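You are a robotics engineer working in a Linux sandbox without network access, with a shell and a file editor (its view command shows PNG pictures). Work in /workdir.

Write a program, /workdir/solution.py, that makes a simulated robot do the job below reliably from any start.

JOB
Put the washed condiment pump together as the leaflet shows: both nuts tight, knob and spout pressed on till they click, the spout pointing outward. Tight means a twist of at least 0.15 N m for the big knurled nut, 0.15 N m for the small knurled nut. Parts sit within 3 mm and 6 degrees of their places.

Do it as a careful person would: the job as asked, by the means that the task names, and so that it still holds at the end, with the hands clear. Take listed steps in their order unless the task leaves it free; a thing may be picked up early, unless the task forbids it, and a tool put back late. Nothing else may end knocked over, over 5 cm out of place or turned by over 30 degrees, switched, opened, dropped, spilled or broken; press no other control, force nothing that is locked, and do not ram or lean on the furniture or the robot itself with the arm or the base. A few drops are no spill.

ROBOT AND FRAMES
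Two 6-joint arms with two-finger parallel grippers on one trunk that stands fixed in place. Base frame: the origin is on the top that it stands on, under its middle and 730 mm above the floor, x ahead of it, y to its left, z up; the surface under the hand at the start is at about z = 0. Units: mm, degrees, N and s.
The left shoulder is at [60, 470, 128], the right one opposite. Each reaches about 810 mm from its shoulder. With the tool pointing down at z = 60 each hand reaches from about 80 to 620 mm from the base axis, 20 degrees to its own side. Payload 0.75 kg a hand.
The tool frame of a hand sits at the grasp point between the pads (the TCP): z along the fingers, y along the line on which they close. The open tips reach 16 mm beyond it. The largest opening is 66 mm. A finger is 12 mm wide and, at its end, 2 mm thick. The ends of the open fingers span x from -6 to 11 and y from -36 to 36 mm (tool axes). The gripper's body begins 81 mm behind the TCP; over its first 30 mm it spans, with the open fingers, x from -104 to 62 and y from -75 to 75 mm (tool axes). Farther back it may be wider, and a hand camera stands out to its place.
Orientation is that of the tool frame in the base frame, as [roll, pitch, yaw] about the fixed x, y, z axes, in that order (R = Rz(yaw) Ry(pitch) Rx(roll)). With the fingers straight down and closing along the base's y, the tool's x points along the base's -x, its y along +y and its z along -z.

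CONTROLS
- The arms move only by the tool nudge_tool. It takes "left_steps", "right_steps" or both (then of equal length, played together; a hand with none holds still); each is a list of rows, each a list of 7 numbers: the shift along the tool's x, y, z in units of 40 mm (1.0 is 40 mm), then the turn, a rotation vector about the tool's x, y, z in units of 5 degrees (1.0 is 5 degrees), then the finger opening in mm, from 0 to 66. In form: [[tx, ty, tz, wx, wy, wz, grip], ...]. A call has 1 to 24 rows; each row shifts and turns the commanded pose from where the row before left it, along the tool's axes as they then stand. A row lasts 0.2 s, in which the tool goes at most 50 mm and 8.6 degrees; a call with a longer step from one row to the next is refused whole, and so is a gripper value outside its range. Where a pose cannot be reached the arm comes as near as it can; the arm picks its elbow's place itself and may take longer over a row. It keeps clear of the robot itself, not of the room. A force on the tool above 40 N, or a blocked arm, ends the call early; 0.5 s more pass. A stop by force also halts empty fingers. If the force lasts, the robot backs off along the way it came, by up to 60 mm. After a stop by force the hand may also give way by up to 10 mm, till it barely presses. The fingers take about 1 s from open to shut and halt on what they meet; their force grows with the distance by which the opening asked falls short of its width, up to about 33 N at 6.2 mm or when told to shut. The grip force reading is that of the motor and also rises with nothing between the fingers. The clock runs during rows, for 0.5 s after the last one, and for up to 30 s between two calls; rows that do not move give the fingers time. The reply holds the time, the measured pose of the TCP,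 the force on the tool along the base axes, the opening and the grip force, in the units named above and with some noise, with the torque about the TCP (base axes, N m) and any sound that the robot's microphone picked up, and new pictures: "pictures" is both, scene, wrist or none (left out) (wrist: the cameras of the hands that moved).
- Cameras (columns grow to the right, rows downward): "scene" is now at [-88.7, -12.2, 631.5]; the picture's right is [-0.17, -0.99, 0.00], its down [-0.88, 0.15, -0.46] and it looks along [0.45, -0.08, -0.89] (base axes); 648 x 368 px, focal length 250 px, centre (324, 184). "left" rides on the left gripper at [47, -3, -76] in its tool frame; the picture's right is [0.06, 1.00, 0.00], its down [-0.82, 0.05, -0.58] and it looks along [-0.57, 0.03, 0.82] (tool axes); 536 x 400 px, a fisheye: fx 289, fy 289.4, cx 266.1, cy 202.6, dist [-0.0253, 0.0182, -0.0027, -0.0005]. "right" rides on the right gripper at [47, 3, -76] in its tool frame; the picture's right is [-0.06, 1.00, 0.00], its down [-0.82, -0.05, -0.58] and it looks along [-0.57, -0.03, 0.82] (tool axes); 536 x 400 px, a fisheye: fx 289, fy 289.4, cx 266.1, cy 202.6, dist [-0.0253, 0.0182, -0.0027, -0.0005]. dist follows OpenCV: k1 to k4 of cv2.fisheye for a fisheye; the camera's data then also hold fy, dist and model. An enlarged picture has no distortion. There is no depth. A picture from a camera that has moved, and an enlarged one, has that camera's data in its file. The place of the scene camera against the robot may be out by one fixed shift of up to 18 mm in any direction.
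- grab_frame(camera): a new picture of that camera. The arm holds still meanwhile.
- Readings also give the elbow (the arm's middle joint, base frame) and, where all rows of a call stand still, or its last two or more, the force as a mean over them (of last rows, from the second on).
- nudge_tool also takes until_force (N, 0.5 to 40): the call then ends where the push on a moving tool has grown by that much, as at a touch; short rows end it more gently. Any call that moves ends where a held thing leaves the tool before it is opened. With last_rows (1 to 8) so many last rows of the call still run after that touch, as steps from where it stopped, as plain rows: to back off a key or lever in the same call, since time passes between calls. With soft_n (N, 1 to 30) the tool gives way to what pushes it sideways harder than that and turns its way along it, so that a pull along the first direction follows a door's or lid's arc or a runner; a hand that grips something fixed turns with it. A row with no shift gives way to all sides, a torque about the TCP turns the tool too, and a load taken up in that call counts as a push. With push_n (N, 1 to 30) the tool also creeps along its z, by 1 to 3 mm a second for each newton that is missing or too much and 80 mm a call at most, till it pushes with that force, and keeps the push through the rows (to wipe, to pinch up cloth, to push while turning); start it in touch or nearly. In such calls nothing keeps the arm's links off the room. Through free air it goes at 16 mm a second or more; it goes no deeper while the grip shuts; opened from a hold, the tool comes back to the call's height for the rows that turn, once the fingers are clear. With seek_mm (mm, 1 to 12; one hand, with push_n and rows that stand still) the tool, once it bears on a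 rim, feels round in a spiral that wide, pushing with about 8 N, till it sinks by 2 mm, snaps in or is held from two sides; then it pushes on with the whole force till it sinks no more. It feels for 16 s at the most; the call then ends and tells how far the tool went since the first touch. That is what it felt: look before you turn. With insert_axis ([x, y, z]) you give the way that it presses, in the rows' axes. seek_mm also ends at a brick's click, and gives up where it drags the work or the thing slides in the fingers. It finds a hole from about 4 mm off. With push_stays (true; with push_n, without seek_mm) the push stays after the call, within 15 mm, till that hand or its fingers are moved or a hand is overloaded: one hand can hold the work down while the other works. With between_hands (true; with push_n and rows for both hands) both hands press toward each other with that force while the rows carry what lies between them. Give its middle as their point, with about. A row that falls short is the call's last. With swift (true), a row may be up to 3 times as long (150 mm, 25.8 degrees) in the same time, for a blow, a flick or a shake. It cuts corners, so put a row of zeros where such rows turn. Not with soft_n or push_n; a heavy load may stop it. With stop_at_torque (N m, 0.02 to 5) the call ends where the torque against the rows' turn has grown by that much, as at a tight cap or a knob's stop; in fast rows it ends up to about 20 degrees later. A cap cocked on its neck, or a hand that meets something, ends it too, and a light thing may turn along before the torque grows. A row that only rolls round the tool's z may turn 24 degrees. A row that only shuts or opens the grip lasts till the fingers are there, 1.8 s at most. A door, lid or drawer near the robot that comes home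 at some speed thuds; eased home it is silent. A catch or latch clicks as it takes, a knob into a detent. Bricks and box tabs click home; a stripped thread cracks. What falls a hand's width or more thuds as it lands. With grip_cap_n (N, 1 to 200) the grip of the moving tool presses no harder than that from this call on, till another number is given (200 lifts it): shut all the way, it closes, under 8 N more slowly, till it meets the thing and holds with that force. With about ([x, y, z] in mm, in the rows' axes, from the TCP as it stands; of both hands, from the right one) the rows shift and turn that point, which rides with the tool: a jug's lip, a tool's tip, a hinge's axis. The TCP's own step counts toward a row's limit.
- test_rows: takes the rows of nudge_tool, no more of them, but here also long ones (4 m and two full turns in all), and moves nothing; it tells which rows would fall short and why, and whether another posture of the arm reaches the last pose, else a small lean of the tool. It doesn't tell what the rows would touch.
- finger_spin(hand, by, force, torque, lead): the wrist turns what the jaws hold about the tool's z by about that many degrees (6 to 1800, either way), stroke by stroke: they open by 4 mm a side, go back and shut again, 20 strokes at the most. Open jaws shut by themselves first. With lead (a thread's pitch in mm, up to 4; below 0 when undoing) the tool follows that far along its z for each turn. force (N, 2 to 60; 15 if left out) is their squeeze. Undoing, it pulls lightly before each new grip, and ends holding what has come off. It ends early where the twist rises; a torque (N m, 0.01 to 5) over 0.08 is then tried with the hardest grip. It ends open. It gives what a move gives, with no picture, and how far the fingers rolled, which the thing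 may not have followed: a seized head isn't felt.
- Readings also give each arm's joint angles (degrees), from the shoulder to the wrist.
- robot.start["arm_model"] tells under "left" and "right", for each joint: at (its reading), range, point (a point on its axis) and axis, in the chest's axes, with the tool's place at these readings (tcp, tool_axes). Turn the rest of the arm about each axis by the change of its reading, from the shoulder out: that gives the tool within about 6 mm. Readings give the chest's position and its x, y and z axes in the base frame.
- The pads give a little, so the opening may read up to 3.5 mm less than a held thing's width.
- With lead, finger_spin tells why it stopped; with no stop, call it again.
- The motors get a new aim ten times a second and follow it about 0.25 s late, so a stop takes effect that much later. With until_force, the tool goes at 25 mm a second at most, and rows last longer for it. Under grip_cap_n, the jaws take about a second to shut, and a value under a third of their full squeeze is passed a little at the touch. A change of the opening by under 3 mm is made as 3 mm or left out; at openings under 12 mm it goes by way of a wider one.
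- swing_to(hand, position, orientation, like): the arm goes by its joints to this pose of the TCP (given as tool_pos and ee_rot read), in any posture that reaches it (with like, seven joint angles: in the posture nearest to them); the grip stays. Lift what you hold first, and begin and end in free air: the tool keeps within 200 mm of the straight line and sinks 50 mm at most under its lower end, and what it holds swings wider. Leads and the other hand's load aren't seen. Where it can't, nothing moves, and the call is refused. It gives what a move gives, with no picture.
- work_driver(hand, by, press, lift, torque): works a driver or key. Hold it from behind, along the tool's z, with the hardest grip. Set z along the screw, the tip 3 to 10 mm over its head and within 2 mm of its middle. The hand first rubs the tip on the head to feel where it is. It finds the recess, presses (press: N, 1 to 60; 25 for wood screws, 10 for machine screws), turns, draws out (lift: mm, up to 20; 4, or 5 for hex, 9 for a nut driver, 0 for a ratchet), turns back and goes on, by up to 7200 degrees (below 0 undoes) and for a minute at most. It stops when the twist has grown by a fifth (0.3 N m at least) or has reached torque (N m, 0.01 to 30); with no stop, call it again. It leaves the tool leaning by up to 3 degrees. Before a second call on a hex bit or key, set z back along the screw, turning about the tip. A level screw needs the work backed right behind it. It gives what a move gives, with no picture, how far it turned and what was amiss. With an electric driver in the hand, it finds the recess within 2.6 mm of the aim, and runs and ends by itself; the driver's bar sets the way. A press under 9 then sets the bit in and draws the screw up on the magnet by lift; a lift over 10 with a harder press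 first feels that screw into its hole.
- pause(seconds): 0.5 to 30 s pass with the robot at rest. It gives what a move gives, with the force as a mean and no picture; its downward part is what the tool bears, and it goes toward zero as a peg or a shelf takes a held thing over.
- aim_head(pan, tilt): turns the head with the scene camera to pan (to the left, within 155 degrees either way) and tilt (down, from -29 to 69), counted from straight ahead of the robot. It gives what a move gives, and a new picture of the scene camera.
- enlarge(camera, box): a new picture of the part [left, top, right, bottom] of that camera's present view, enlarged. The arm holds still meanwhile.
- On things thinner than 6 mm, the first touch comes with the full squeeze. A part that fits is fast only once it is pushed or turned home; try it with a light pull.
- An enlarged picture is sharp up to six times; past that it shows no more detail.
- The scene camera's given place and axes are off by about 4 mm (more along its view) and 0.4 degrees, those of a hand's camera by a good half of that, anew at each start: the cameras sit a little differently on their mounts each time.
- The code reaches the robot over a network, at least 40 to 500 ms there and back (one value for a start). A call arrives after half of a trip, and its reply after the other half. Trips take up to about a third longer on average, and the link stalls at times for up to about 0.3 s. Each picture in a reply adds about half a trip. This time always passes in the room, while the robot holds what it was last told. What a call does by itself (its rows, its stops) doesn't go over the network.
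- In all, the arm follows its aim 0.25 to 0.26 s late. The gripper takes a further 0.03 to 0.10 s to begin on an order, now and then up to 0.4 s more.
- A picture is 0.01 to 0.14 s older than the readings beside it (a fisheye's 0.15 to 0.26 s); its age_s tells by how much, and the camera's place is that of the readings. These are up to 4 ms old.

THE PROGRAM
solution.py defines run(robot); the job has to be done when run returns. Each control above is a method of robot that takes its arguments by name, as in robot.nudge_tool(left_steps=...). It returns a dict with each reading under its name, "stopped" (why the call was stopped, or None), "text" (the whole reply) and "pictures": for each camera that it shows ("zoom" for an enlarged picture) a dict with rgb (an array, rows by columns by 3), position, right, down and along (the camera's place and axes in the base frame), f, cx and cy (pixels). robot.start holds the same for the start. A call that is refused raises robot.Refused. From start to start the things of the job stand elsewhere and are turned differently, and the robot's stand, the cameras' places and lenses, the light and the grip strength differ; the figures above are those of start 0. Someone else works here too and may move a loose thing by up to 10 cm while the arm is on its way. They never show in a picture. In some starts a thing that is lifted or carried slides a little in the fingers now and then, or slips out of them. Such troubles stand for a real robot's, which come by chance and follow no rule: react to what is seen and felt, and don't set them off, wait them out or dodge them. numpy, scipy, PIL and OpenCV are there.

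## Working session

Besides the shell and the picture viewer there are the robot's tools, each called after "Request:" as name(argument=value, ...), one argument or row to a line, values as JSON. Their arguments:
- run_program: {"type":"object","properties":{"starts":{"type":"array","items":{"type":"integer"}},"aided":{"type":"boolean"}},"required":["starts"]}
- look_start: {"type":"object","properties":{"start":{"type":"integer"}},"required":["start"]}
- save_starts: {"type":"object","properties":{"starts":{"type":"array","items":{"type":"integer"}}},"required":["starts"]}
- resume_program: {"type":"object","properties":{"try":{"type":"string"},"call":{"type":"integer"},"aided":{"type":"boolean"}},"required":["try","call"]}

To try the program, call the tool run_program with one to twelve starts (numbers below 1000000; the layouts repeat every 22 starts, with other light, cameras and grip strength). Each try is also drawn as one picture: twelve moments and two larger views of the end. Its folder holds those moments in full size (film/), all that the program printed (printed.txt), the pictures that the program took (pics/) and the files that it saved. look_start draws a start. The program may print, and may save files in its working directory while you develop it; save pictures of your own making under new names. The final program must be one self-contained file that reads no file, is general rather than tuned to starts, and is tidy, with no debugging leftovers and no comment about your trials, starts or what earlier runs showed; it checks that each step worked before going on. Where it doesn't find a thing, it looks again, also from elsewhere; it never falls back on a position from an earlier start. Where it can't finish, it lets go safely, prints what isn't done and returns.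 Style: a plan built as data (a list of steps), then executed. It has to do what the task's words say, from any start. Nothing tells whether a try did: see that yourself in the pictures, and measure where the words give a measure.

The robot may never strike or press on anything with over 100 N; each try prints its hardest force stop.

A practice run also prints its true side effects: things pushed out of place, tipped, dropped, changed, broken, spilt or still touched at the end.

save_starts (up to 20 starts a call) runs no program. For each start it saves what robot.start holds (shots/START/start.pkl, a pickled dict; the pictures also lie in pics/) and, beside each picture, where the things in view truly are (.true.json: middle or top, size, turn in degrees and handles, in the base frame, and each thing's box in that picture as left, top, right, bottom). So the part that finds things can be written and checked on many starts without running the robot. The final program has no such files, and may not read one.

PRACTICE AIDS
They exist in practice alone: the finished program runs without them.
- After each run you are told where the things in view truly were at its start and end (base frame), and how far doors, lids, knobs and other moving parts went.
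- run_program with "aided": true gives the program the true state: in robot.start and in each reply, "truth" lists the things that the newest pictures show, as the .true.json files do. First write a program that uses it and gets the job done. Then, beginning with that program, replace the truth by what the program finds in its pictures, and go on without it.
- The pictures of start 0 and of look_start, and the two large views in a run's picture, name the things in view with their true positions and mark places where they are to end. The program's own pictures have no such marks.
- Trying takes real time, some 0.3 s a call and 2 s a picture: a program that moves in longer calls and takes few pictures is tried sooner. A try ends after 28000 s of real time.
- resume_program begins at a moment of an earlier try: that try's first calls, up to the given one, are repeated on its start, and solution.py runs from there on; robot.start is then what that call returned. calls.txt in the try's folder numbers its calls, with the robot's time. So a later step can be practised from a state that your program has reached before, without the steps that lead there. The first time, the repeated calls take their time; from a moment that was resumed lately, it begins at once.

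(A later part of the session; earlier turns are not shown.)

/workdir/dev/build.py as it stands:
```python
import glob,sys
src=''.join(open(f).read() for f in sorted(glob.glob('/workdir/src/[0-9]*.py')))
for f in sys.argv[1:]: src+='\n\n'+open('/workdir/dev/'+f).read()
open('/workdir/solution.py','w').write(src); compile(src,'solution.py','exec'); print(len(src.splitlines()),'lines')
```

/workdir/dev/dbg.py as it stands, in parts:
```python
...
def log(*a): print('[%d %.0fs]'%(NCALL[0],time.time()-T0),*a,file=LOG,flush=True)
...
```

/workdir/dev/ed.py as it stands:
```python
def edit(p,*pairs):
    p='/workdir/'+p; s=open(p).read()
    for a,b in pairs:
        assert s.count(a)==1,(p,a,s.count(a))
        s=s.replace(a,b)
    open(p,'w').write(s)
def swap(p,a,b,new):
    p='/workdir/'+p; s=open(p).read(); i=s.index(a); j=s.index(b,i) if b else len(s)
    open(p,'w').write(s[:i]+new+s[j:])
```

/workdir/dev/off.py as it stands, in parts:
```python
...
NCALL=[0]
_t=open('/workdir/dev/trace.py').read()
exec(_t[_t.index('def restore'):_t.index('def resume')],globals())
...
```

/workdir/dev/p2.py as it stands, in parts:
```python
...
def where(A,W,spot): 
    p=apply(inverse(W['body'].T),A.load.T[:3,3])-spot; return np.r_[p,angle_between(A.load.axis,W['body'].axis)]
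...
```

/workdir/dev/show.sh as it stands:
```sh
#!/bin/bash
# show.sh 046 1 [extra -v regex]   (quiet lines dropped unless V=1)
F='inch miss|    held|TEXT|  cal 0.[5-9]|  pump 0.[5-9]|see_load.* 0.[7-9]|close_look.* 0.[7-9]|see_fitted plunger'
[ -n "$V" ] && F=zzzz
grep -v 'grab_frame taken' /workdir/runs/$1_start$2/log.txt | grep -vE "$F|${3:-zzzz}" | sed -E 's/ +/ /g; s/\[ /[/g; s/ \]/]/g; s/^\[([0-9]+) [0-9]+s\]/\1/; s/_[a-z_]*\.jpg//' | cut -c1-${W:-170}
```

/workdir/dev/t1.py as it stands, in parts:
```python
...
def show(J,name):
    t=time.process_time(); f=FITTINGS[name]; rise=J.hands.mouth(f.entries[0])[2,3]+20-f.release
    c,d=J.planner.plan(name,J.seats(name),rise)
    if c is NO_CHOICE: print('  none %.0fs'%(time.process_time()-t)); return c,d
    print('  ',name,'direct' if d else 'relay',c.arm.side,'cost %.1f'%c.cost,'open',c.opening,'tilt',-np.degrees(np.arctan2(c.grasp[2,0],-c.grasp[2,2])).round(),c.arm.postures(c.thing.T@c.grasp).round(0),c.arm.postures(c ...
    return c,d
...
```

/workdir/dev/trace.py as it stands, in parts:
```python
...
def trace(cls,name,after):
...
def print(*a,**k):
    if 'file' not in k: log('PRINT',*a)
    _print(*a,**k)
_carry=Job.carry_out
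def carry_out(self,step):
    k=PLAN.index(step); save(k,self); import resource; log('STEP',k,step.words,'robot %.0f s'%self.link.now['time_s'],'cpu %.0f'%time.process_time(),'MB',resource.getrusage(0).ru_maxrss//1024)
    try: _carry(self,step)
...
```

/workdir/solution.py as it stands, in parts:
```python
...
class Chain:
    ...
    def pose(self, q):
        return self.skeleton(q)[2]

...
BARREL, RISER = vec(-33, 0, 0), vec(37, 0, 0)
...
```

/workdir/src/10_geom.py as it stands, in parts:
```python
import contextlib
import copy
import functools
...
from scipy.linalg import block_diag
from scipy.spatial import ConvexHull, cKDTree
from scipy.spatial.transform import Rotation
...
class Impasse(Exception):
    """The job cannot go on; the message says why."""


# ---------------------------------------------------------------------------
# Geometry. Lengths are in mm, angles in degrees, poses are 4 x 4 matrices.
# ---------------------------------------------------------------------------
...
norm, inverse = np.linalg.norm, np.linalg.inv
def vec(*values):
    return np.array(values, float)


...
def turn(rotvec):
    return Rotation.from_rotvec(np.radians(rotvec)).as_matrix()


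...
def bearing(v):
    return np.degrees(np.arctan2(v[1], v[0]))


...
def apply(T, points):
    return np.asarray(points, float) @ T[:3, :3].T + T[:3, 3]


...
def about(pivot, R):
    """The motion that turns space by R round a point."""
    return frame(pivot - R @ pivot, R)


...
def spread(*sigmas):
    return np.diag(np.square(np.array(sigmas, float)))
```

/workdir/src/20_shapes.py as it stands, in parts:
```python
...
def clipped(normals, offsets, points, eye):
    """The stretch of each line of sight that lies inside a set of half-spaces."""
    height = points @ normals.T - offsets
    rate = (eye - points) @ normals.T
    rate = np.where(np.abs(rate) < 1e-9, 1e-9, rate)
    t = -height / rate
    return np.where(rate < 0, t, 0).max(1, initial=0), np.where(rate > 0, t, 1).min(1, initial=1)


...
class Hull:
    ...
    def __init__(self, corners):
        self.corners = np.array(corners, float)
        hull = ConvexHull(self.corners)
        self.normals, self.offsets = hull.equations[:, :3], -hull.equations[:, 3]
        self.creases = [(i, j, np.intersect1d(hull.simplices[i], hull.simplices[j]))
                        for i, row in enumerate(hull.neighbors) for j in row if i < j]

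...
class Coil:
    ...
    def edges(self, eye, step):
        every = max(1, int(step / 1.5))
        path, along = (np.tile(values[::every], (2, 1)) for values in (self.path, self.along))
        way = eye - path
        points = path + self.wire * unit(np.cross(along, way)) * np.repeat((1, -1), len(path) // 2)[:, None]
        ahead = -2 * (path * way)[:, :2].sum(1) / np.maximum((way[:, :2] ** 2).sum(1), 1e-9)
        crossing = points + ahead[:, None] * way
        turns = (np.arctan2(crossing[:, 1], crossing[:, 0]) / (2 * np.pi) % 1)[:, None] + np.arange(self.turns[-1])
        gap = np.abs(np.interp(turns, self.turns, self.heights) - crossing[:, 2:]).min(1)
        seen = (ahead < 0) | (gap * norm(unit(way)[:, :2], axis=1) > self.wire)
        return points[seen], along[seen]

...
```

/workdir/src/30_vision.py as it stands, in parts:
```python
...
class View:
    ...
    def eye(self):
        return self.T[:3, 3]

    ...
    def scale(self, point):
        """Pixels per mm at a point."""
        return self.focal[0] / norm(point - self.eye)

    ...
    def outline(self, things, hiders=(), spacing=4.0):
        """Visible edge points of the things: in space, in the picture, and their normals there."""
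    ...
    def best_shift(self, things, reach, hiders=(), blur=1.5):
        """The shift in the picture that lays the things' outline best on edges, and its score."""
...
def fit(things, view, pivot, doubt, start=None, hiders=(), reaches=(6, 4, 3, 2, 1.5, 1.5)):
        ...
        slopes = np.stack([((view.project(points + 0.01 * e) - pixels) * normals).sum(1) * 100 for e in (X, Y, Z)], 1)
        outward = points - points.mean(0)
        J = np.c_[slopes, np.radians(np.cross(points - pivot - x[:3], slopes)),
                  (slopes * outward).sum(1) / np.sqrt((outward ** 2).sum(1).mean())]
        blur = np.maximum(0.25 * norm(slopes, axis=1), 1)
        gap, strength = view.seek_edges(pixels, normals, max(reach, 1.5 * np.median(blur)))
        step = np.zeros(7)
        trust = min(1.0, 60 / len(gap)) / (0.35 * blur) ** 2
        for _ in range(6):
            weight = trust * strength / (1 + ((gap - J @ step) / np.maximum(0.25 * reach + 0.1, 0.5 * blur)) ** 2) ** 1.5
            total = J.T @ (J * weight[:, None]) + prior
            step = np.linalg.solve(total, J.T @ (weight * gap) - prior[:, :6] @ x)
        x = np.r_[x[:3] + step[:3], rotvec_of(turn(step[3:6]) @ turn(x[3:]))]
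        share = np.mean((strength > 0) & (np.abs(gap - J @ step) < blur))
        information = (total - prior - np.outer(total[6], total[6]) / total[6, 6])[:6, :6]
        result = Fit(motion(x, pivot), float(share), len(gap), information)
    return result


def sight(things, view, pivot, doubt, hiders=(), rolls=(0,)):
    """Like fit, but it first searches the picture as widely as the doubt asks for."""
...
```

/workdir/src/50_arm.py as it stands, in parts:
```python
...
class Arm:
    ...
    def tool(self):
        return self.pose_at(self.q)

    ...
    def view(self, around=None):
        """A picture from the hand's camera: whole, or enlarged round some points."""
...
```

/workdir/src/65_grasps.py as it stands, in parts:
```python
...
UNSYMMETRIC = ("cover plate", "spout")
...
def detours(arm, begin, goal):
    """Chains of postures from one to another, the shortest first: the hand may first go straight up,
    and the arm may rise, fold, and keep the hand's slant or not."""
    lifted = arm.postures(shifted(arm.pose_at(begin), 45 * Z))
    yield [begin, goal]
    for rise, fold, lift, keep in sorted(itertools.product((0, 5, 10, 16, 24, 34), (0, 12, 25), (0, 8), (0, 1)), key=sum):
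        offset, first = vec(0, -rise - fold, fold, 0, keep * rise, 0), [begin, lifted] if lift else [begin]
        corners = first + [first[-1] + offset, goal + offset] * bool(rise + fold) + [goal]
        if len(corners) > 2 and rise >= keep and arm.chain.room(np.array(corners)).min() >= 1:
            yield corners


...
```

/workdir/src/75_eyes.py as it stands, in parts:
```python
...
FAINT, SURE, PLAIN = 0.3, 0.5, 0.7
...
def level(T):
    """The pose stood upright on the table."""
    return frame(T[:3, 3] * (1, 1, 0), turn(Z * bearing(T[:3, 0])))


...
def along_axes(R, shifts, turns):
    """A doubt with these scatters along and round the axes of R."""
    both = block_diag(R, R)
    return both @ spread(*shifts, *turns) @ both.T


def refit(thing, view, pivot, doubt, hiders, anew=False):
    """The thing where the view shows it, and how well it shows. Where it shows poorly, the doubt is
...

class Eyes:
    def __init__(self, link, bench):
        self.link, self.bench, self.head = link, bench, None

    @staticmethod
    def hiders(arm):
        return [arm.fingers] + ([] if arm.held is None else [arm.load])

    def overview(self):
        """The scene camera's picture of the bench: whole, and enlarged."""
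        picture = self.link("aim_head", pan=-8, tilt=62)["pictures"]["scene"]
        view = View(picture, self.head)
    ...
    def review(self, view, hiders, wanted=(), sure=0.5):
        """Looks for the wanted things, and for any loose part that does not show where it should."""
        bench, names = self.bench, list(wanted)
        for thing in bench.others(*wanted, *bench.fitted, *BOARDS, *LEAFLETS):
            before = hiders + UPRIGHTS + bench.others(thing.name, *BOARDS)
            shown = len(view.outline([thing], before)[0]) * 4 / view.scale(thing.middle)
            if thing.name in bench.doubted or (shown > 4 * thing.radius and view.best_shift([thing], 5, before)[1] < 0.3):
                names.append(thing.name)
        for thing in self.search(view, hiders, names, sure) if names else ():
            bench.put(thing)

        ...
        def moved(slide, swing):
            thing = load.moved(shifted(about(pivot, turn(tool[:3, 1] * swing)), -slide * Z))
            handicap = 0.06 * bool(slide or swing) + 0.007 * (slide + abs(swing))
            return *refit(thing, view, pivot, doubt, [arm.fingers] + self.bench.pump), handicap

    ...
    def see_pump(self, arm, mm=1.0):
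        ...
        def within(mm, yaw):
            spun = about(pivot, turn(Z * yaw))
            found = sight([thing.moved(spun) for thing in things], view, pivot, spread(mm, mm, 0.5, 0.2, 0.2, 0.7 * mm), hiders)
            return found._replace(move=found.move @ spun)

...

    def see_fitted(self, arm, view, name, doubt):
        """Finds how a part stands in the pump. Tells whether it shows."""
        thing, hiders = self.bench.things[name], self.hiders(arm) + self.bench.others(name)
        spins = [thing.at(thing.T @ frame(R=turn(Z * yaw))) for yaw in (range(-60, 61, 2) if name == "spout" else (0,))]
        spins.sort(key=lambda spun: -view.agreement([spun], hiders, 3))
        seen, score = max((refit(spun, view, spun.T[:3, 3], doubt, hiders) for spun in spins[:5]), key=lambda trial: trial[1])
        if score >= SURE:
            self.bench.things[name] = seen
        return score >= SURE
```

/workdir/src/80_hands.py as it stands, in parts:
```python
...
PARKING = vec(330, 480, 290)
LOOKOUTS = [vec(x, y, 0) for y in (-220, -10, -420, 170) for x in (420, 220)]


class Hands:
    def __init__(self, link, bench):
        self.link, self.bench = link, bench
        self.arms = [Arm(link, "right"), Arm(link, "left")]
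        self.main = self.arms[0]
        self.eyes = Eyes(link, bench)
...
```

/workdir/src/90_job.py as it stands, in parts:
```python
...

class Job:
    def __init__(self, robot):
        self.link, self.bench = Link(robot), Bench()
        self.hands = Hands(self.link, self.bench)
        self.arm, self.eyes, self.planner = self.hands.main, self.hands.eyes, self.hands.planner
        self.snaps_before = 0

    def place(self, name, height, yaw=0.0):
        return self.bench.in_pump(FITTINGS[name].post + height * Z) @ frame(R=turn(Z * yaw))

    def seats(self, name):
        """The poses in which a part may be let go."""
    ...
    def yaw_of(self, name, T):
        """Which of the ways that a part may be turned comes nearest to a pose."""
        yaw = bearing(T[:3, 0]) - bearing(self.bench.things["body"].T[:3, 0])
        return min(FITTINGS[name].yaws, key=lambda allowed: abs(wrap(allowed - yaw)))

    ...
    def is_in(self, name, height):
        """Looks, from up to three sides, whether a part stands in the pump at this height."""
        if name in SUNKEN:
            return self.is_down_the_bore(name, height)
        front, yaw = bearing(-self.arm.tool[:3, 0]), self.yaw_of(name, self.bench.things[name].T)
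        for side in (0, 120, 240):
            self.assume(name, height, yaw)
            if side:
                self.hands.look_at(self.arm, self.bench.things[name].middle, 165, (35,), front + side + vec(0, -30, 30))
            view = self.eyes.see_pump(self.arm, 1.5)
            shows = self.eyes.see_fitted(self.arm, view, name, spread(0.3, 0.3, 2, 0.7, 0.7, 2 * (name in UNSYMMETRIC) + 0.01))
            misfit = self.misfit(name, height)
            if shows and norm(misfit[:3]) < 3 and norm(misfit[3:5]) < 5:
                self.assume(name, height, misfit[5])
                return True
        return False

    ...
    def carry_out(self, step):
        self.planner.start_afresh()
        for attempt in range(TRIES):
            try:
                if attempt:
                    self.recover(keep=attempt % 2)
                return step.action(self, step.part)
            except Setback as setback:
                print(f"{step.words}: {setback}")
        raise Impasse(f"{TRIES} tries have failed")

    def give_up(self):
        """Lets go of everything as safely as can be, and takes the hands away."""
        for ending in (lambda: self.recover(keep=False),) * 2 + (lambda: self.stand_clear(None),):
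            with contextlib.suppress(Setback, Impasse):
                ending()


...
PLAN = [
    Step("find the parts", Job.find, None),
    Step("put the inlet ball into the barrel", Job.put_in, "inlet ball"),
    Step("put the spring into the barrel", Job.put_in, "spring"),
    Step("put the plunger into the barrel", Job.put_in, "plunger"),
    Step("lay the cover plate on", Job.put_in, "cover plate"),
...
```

```bash
cd /workdir; W=210 dev/show.sh 057 23 | awk '/STEP 10/,/STEP 11/' | grep -vE 'close_look|see_load' | head -90
```

```text
412 STEP 10 put the spout on the riser robot 656 s cpu 139 MB 433
412 PLAN spout relay left cost 27.9 open 45 tilt 140.0 [-27. 48. 61. -40. 77. -78.] [-41. 35. 94. -55. 69. 123.] [457. 118. 19.] [295. 62. 14.]
413 go right [-2. -16. 94. -0. 102. -1.] miss [-1.48 1.19 3.47 -0.13 -0.47 0.01] lag [-0.13 -0.58 -0.48 0.07 0.03 0.05]
414 go left [-49. 3. 75. -0. 103. -49.] miss [-1.19 1.29 -2. 0.37 0.41 -0.34] lag [-0.01 -0.48 -0.68 0.03 0.04 -0.14]
416 go left [-52. 16. 65. 1. 98. 28.] miss [-0.78 -1.01 -1.96 0.19 -0.03 0.05] lag [0.08 -0.52 -0.78 -0.03 0.12 -0.04]
418 go left [-67. 30. 47. 16. 104. 87.] miss [-1.34 0.81 -1.77 0.32 0.43 -0.21] lag [0.08 -0.49 -0.95 0.08 0.1 -0.11]
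421 go left [-33. -12. 105. -19. 86. -91.] miss [1.35 1.27 2.44 -0.13 -0.4 0.06] lag [-0.03 -0.41 -0.84 0.04 0.04 -0.18]
423 go left [-23. 47. 56. -38. 84. -79.] miss [0.23 0.1 -3.65 0.42 0.09 -0.09] lag [-0. -0.58 -0.75 -0.11 0.04 -0.15]
424 cal 0.47 232 [-1.16 -0.05 -2.44 0.27 0.41 1.03] d144
426 glide miss [-1.02 -0.71 -3.73 0.13 0.17 0.11] F [-3.1 1.4 -0.4]
429 glide miss [-0.14 -0.35 -0.13 0.08 -0.16 -0.11] F [-3.6 1.7 -0.1]
433 grip 0 27.8 33.0
434 glide miss [-1.43 0.45 -1.87 0.03 0.23 -0.22] F [9. -4.3 -2.]
437 go left [-42. 32. 94. -54. 69. 121.] miss [1.6 -1.65 3.56 -0.22 -0.38 0.09] lag [0.1 -1.05 -0.78 -0.2 0.18 -0.18]
440 glide miss [2.13 -2.94 8.7 -1.38 -0.86 -0.51] F [-4.4 4.4 3.4]
442 SETBACK in glide the left arm is held up
442 PRINT put the spout on the riser: the left arm is held up
443 grip 66.0 65.5 0.1
443 WITHDRAWN right None
445 glide miss [-0.11 0.08 -4.01 0.57 0.19 0.] F [5.7 -4. -2.7]
445 WITHDRAWN left spout
447 go left [-78. 40. 72. 36. 89. 59.] miss [-1.52 0.93 -3.6 0.06 0.37 0.57] lag [0.08 -0.89 -0.59 0.13 0.01 -0.29]
448 cal 1.00 24 [-0.3 0.37 -0.95 -0.06 0.32 -0.06] 
449 glide miss [-1.45 -1.68 7.02 -1.39 -1.18 0.8] F [-1.5 0.4 8.5]
450 glide miss [0.59 0.38 3.02 -0.23 -0.44 0.44] F [-0.9 2.6 5.1]
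451 grip 41 41.0 0.0
452 SET ASIDE
452 PLAN spout relay left cost 25.8 open 45 tilt 140.0 [-78. 42. 72. 36. 87. 58.] [-42. 36. 94. -55. 68. 124.] [301. 31. 25.] [295. 62. 14.]
453 go left [-81. 42. 63. 35. 96. 60.] miss [0.43 0.21 -0.64 -0.22 0.15 -0.2] lag [0.2 -0.71 -0.68 0.16 0.15 0.06]
454 cal 0.49 240 [3.36 2.25 0.1 -0.13 0.32 -0.11] d149
455 FIND ['spout'] 0.3 2s -> spout [299. 31. 20.] tilt 173 a0.41 d151
457 glide miss [-0.41 -0.2 -5.21 0.31 0.09 -0.02] F [0.1 -5.4 -2.]
460 glide miss [1.11 0.58 -2.67 0.1 0.09 0.39] F [2.3 -6.9 -1.8]
461 grip 0 27.8 33.1
462 glide miss [-0.75 1.18 -1.07 0.4 0.2 -0.05] F [0. -0.7 -2.7]
465 go left [-41. 33. 93. -53. 71. 122.] miss [0.64 2.76 0.1 0.28 -0.41 -0.5] lag [0.07 -1.05 -0.69 -0.03 0.09 0.07]
468 glide miss [-1.21 -4.5 10.77 -1.36 -0.13 -0.63] F [0.9 -1.5 9.1]
470 SETBACK in glide the left arm is held up
470 PRINT put the spout on the riser: the left arm is held up
471 grip 66.0 65.5 0.0
471 WITHDRAWN right None
473 glide miss [-0.07 1.51 -4.23 0.53 -0.27 -0.04] F [1.5 -1.3 -1.8]
473 WITHDRAWN left spout
477 go left [-88. 37. 75. 31. 93. 52.] miss [-0.13 -0.32 -0.8 -0.26 0.21 -0.09] lag [0.17 -0.71 -0.52 0.27 -0.12 -0.]
480 glide miss [0.41 0.54 -0.63 0.13 -0.07 -0.15] F [-0.3 -1.3 0.3]
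482 glide miss [0.32 0.04 4.17 0.12 -0.21 -0.4] F [-2.6 2. 7.4]
483 grip 41 40.8 0.1
486 SET ASIDE
486 PLAN spout relay left cost 26.8 open 45 tilt -130.0 [-90. 44. 72. 38. 98. -132.] [-45. 33. 93. -45. 63. -64.] [210. 30. 26.] [295. 62. 14.]
490 go left [-93. 47. 60. 37. 107. -128.] miss [-0.32 -0.69 -1.86 0.06 0.17 -0.01] lag [0.09 -0.76 -0.68 0.3 0.08 -0.06]
492 FIND ['spout'] 0.3 2s -> d159
492 PLAN spout relay left cost 26.7 open 45 tilt -110.0 [-47. 37. 99. -64. 82. 138.] [-56. 25. 99. -8. 35. -138.] [210. 34. 28.] [327. 49. 14.]
499 go left [-40. 36. 94. -59. 89. 136.] miss [2.41 0.24 -0.86 0.26 -0.15 -0.35] lag [0.04 -0.93 -0.37 0.09 -0.07 0.06]
500 cal 0.48 352 [0.63 2.17 -0.55 0.21 0.15 0.01] d160
501 PLAN spout relay left cost 27.1 open 45 tilt -130.0 [-90. 45. 71. 38. 100. -138.] [-45. 33. 93. -45. 63. -64.] [211. 35. 29.] [295. 62. 14.]
509 go left [-94. 48. 58. 38. 110. -134.] miss [-1.38 0.88 -4.06 0.06 0.18 -0.11] lag [0.09 -0.95 -0.63 0.21 0.15 0.22]
513 glide miss [-0.15 0.45 -3.37 0.08 0.27 0.11] F [0.4 -10.5 -1.2]
517 glide miss [-0.69 -0.34 -0.7 0.17 0.24 -0.18] F [-1.5 -4.1 -1.3]
522 grip 0 27.6 32.9
524 glide miss [-0.25 0.75 -2.83 0.42 -0.11 0.11] F [-0.1 -6.6 -2.4]
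531 go left [-45. 29. 92. -41. 65. -68.] miss [-0.21 1.75 -0.98 0.27 -0.38 -0.46] lag [0.1 -0.97 -0.71 0.16 0.23 0.06]
535 SETBACK in glide the left arm is held up
535 PRINT put the spout on the riser: the left arm is held up
536 grip 66.0 65.5 0.1
536 WITHDRAWN right None
538 glide miss [0.01 0.77 -1.15 0.16 -0.19 -0.58] F [-0.1 -1.5 -1.3]
538 WITHDRAWN left spout
539 go left [-55. 38. 76. -29. 90. -48.] miss [1.09 2.25 0.28 0.13 -0.03 -0.13] lag [0.02 -0.9 -0.8 0.07 0.17 -0.03]
541 glide miss [0.56 -1.62 5.68 -1.18 -0.03 -1.05] F [2.5 -2.1 6.1]
542 glide miss [1.69 -1.27 7.41 -1.52 0.16 -0.76] F [1.9 0.4 10.4]
543 grip 41 41.5 0.0
544 SET ASIDE
544 PLAN spout direct right cost 9.4 open 45 tilt 50.0 [87. 49. 59. -41. 82. -84.] [41. 26. 84. 24. 115. -149.] [211. 29. 21.] [250. -194. 118.]
545 go left [2. -16. 94. 1. 101. 3.] miss [0.07 0.33 2.93 0.1 -0.43 -0.02] lag [-0.02 -0.74 -0.37 0.01 -0.08 -0.3]
549 go right [91. 48. 54. -39. 89. -85.] miss [0.14 -0.11 -7.97 -0.53 0.15 0.01] lag [-0.11 -0.9 -0.49 0.01 0.14 0.01]
550 FIND ['second collar'] 0.5 0s -> d167
551 FIND ['spout'] 0.3 2s -> spout [216. 26. 13.] tilt 95 a0.48 d169
554 glide miss [0.66 -1.4 -1.71 -0.3 0.45 -0.27] F [0.5 -7.5 -0.6]
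558 glide miss [0.33 -1.24 -1.6 -0.22 0.17 -0.34] F [0.2 -3.8 -0.8]
563 grip 0 27.4 33.0
565 glide miss [0.3 -0.01 -4.19 -0.25 -0.19 -0.24] F [-0.5 5.6 -1.]
570 go right [43. 21. 87. 25. 116. -147.] miss [0.81 -0.01 0.79 0.06 -0.79 0.18] lag [-0.04 -1.17 -0.26 -0.01 0.07 -0.03]
572 OFFSET [-18.55 -4.2 21.25] lean 1.1
573 glide miss [1.27 0. 1.42 0.06 -0.41 -0.25] F [1.8 0.9 -1.2]
574 OFFSET [3.86 0.33 10.15] lean 6.8
575 glide miss [-0.36 -1.5 1.03 0.15 -0.11 -0.06] F [-3.3 -2.7 -2.2]
579 OFFSET [0.54 0.74 -6.74] lean 1.9
580 glide miss [0.18 0.15 -0.43 0.16 -0.04 0.04] F [3. 3. 1.]
581 grip 37 37.2 0.0
583 see_fitted spout 0.66 True [-0.13 0.03 -0. -0.53 1.17 -0.46] d180
```

```bash
cd /workdir; python dev/build.py; awk 'length>120{print FILENAME":"FNR": "length}' src/*.py | wc -l;  awk 'length>120{print FILENAME":"FNR":"$0}' src/*.py; python - <<'E'
import ast,re,collections
src=open('/workdir/solution.py').read(); tree=ast.parse(src)
words=collections.Counter(re.findall(r'[A-Za-z_]\w*',src))
defs=[n.name for n in ast.walk(tree) if isinstance(n,(ast.FunctionDef,ast.ClassDef))]
defs+=[t.id for n in tree.body if isinstance(n,ast.Assign) for x in n.targets for t in ast.walk(x) if isinstance(t,ast.Name)]
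defs+=[t.attr for n in ast.walk(tree) if isinstance(n,ast.Assign) for x in n.targets for t in ast.walk(x) if isinstance(t,ast.Attribute) and isinstance(t.ctx,ast.Store)]
print('unused:',sorted({d for d in defs if words[d]<2}))
for f in ast.walk(tree):
    if isinstance(f,ast.FunctionDef):
        st={n.id for n in ast.walk(f) if isinstance(n,ast.Name) and isinstance(n.ctx,ast.Store)}|{a.arg for a in f.args.args}
        ld={n.id for n in ast.walk(f) if isinstance(n,ast.Name) and isinstance(n.ctx,ast.Load)}
        u=st-ld-{'_','self'}
        if u: print(f.name,u)
glob_names={n.name for n in tree.body if isinstance(n,(ast.FunctionDef,ast.ClassDef))}
for f in ast.walk(tree):
    if isinstance(f,ast.FunctionDef):
        st={n.id for n in ast.walk(f) if isinstance(n,ast.Name) and isinstance(n.ctx,ast.Store)}|{a.arg for a in f.args.args}
        if st&glob_names: print('shadows',f.name,st&glob_names)
E
```

```text
2501 lines
10
src/30_vision.py:174:            weight = trust * strength / (1 + ((gap - J @ step) / np.maximum(0.25 * reach + 0.1, 0.5 * blur)) ** 2) ** 1.5
src/50_arm.py:296:        self.doubt = self.doubt - gain @ found.information @ np.linalg.solve(np.eye(6) + doubt @ found.information, gain.T)
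src/65_grasps.py:265:    for rise, fold, lift, keep in sorted(itertools.product((0, 5, 10, 16, 24, 34), (0, 12, 25), (0, 8), (0, 1)), key=sum):
src/75_eyes.py:91:            if thing.name in bench.doubted or (shown > 4 * thing.radius and view.best_shift([thing], 5, before)[1] < 0.3):
src/75_eyes.py:125:        doubt = along_axes(tool[:3, :3], (0.3, 1.0 if fresh else 0.3, 0.3), (1.0, 2.0, 1.0)) + spread(0, 0, 1.5, 0, 0, 0)
src/75_eyes.py:166:        pivot = min(apply(level(body.T), [BARREL + 100 * Z, RISER + 100 * Z]), key=lambda post: norm(post - arm.tool[:3, 3]))
src/75_eyes.py:170:            found = sight([thing.moved(spun) for thing in things], view, pivot, spread(mm, mm, 0.5, 0.2, 0.2, 0.7 * mm), hiders)
src/75_eyes.py:203:        seen, score = max((refit(spun, view, spun.T[:3, 3], doubt, hiders) for spun in spins[:5]), key=lambda trial: trial[1])
src/80_hands.py:56:        tour = (((300, 190, 290), 0, 0), ((330, 130, 250), 80, 0), ((300, 40, 230), 150, 15), ((270, 250, 230), -60, 20))
src/90_job.py:153:            shows = self.eyes.see_fitted(self.arm, view, name, spread(0.3, 0.3, 2, 0.7, 0.7, 2 * (name in UNSYMMETRIC) + 0.01))
unused: ['__call__', 'run']
shadows clipped {'rate'}
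shadows mosaic {'row'}
shadows __init__ {'row'}
shadows edges {'every'}
shadows relay {'rests'}
shadows spots {'kind'}
shadows guesses {'kind'}
shadows find {'kind'}
```

```bash
cd /workdir; cat > dev/e75.py <<'E'
import sys; sys.path.insert(0,'/workdir/dev')
from ed import edit
edit('src/10_geom.py',
("import contextlib\n",'''"""Puts the condiment pump together, in the order of its leaflet.

The head camera finds the parts by fitting their shapes to the edges in its picture. Each hand's
camera is then set right against the same scene, and guides the grasps and the insertions. The right
hand does the assembly; the left one only brings over a part that lies out of its reach.

The job is the list PLAN at the end of this file. Each step checks its own result by sight, sound or
feel. A step that fails is tried again, after the hands have been cleared and the parts looked for.
"""

import contextlib
'''),
("from scipy.spatial import ConvexHull, cKDTree","from scipy.spatial import ConvexHull, QhullError, cKDTree"),
('''    """The job cannot go on; the message says why."""
''','''    """The job cannot go on; the message says why."""


MISHAPS = (Setback, ValueError, IndexError, QhullError, cv2.error)  # the rest come from a senseless picture
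'''))
edit('src/20_shapes.py',
("""    rate = (eye - points) @ normals.T
    rate = np.where(np.abs(rate) < 1e-9, 1e-9, rate)
    t = -height / rate
    return np.where(rate < 0, t, 0).max(1, initial=0), np.where(rate > 0, t, 1).min(1, initial=1)
""","""    climb = (eye - points) @ normals.T
    climb = np.where(np.abs(climb) < 1e-9, 1e-9, climb)
    t = -height / climb
    return np.where(climb < 0, t, 0).max(1, initial=0), np.where(climb > 0, t, 1).min(1, initial=1)
"""),
("for i, row in enumerate(hull.neighbors) for j in row if i < j]","for i, beside in enumerate(hull.neighbors) for j in beside if i < j]"),
("""        every = max(1, int(step / 1.5))
        path, along = (np.tile(values[::every], (2, 1))""","""        stride = max(1, int(step / 1.5))
        path, along = (np.tile(values[::stride], (2, 1))"""))
edit('src/30_vision.py',
("""        for _ in range(6):
            weight = trust * strength / (1 + ((gap - J @ step) / np.maximum(0.25 * reach + 0.1, 0.5 * blur)) ** 2) ** 1.5
""","""        tolerance = np.maximum(0.25 * reach + 0.1, 0.5 * blur)
        for _ in range(6):
            weight = trust * strength / (1 + ((gap - J @ step) / tolerance) ** 2) ** 1.5
"""))
edit('src/50_arm.py',
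("""        self.doubt = self.doubt - gain @ found.information @ np.linalg.solve(np.eye(6) + doubt @ found.information, gain.T)
""","""        learnt = found.information @ np.linalg.solve(np.eye(6) + doubt @ found.information, gain.T)
        self.doubt = self.doubt - gain @ learnt
"""))
edit('src/65_grasps.py',
("""    yield [begin, goal]
    for rise, fold, lift, keep in sorted(itertools.product((0, 5, 10, 16, 24, 34), (0, 12, 25), (0, 8), (0, 1)), key=sum):
""","""    yield [begin, goal]
    ways = itertools.product((0, 5, 10, 16, 24, 34), (0, 12, 25), (0, 8), (0, 1))
    for rise, fold, lift, keep in sorted(ways, key=sum):
"""))
edit('src/75_eyes.py',
("""class Eyes:
""","""class Eyes:
    \"\"\"Takes the pictures and notes on the bench what they show. head is the scene camera's true pose.\"\"\"

"""),
("""            shown = len(view.outline([thing], before)[0]) * 4 / view.scale(thing.middle)
            if thing.name in bench.doubted or (shown > 4 * thing.radius and view.best_shift([thing], 5, before)[1] < 0.3):
""","""            in_sight = len(view.outline([thing], before)[0]) / view.scale(thing.middle) > thing.radius
            if thing.name in bench.doubted or (in_sight and view.best_shift([thing], 5, before)[1] < FAINT):
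"""),
("""        doubt = along_axes(tool[:3, :3], (0.3, 1.0 if fresh else 0.3, 0.3), (1.0, 2.0, 1.0)) + spread(0, 0, 1.5, 0, 0, 0)
""","""        doubt = along_axes(tool[:3, :3], (0.3, 1 if fresh else 0.3, 0.3), (1, 2, 1)) + spread(0, 0, 1.5, 0, 0, 0)
"""),
("""        pivot = min(apply(level(body.T), [BARREL + 100 * Z, RISER + 100 * Z]), key=lambda post: norm(post - arm.tool[:3, 3]))
""","""        posts = apply(level(body.T), [BARREL + 100 * Z, RISER + 100 * Z])
        pivot = min(posts, key=lambda post: norm(post - arm.tool[:3, 3]))
"""),
("""            spun = about(pivot, turn(Z * yaw))
            found = sight([thing.moved(spun) for thing in things], view, pivot, spread(mm, mm, 0.5, 0.2, 0.2, 0.7 * mm), hiders)
""","""            spun, doubt = about(pivot, turn(Z * yaw)), spread(mm, mm, 0.5, 0.2, 0.2, 0.7 * mm)
            found = sight([thing.moved(spun) for thing in things], view, pivot, doubt, hiders)
"""),
("""        seen, score = max((refit(spun, view, spun.T[:3, 3], doubt, hiders) for spun in spins[:5]), key=lambda trial: trial[1])
""","""        trials = (refit(spun, view, spun.T[:3, 3], doubt, hiders) for spun in spins[:5])
        seen, score = max(trials, key=lambda trial: trial[1])
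"""))
edit('src/80_hands.py',
("""LOOKOUTS = [vec(x, y, 0) for y in (-220, -10, -420, 170) for x in (420, 220)]


class Hands:
""","""LOOKOUTS = [vec(x, y, 0) for y in (-220, -10, -420, 170) for x in (420, 220)]
TOUR = [((300, 190, 290), 0, 0), ((330, 130, 250), 80, 0), ((300, 40, 230), 150, 15), ((270, 250, 230), -60, 20)]


class Hands:
    \"\"\"Moves the two arms about the bench, and takes up, sets down and inserts parts.\"\"\"

"""),
("""        tour = (((300, 190, 290), 0, 0), ((330, 130, 250), 80, 0), ((300, 40, 230), 150, 15), ((270, 250, 230), -60, 20))
        for spot, yaw, tilt in tour:
""","""        for spot, yaw, tilt in TOUR:
"""))
edit('src/90_job.py',
("""class Job:
""","""class Job:
    \"\"\"The actions that the plan is made of. Each raises a Setback unless it sees that it has worked.\"\"\"

"""),
("""        front, yaw = bearing(-self.arm.tool[:3, 0]), self.yaw_of(name, self.bench.things[name].T)
""","""        front, yaw = bearing(-self.arm.tool[:3, 0]), self.yaw_of(name, self.bench.things[name].T)
        doubt = spread(0.3, 0.3, 2, 0.7, 0.7, 2 * (name in UNSYMMETRIC) + 0.01)
"""),
("view, name, spread(0.3, 0.3, 2, 0.7, 0.7, 2 * (name in UNSYMMETRIC) + 0.01))","view, name, doubt)"),
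("""            except Setback as setback:
                print(f"{step.words}: {setback}")""","""            except MISHAPS as mishap:
                print(f"{step.words}: {mishap}")"""),
("contextlib.suppress(Setback, Impasse):\n                ending()","contextlib.suppress(Impasse, *MISHAPS):\n                ending()"))
E
python dev/e75.py; python dev/build.py; awk 'length>120{print FILENAME":"FNR":"$0}' src/*.py; python -c "
import scipy; print(scipy.__version__)
import importlib.util as u; s=u.spec_from_file_location('s','/workdir/solution.py'); m=u.module_from_spec(s); s.loader.exec_module(m); print(m.MISHAPS)"; grep -n '#' solution.py | grep -v '# ---' 
```

```text
2526 lines
1.16.1
(<class 's.Setback'>, <class 'ValueError'>, <class 'IndexError'>, <class 'scipy.spatial._qhull.QhullError'>, <class 'cv2.error'>)
33:MISHAPS = (Setback, ValueError, IndexError, QhullError, cv2.error)  # the rest come from a senseless picture
37:# Geometry. Lengths are in mm, angles in degrees, poses are 4 x 4 matrices.
122:# Shapes. Each tells which of its edges an eye sees and which points it hides.
418:# Pictures, and fitting shapes to their edges.
634:# Kinematics of an arm: waist, shoulder, elbow, forearm roll, wrist, wrist roll.
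705:# The pump's parts and what stands round them. A part's origin is the middle of
706:# its foot as it sits in the pump; the spout and the riser point along x.
798:# An arm: where its tool truly is, and how to get it where it should be.
803:STIFFNESS = vec(4500, 4500, 4500, 2000, 2000, 2000)  # N mm a degree
1097:# What is on the bench, and how much room it leaves to a hand.
1209:# Choosing grasps and routes.
1485:# Finding things whose places are not known.
1733:# Keeping the bench up to date by what the cameras show.
1943:# Handling parts.
2184:# The steps of the job.
2211:STROKE_START, STROKE = -150, 280  # of the wrist roll
2212:TIGHT = 0.36  # N m as read, which includes the wrist's friction
2490:# The plan, in the leaflet's order.
```

```bash
cd /workdir; python - <<'E'
import sys; sys.path.insert(0,'/workdir/dev')
from ed import edit
edit('dev/trace.py',("    if 'file' not in k: log('PRINT',*a)\n","""    if 'file' not in k:
        log('PRINT',*a); e=sys.exc_info()[1]
        if e is not None and not isinstance(e,(Setback,Impasse)):
            import traceback; log('CRASH',traceback.format_exc())
"""))
E
python dev/build.py dbg.py trace.py; df -h /workdir | tail -1
```

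```text
2669 lines
/dev/vda        252G   12G   70G  15% /
```

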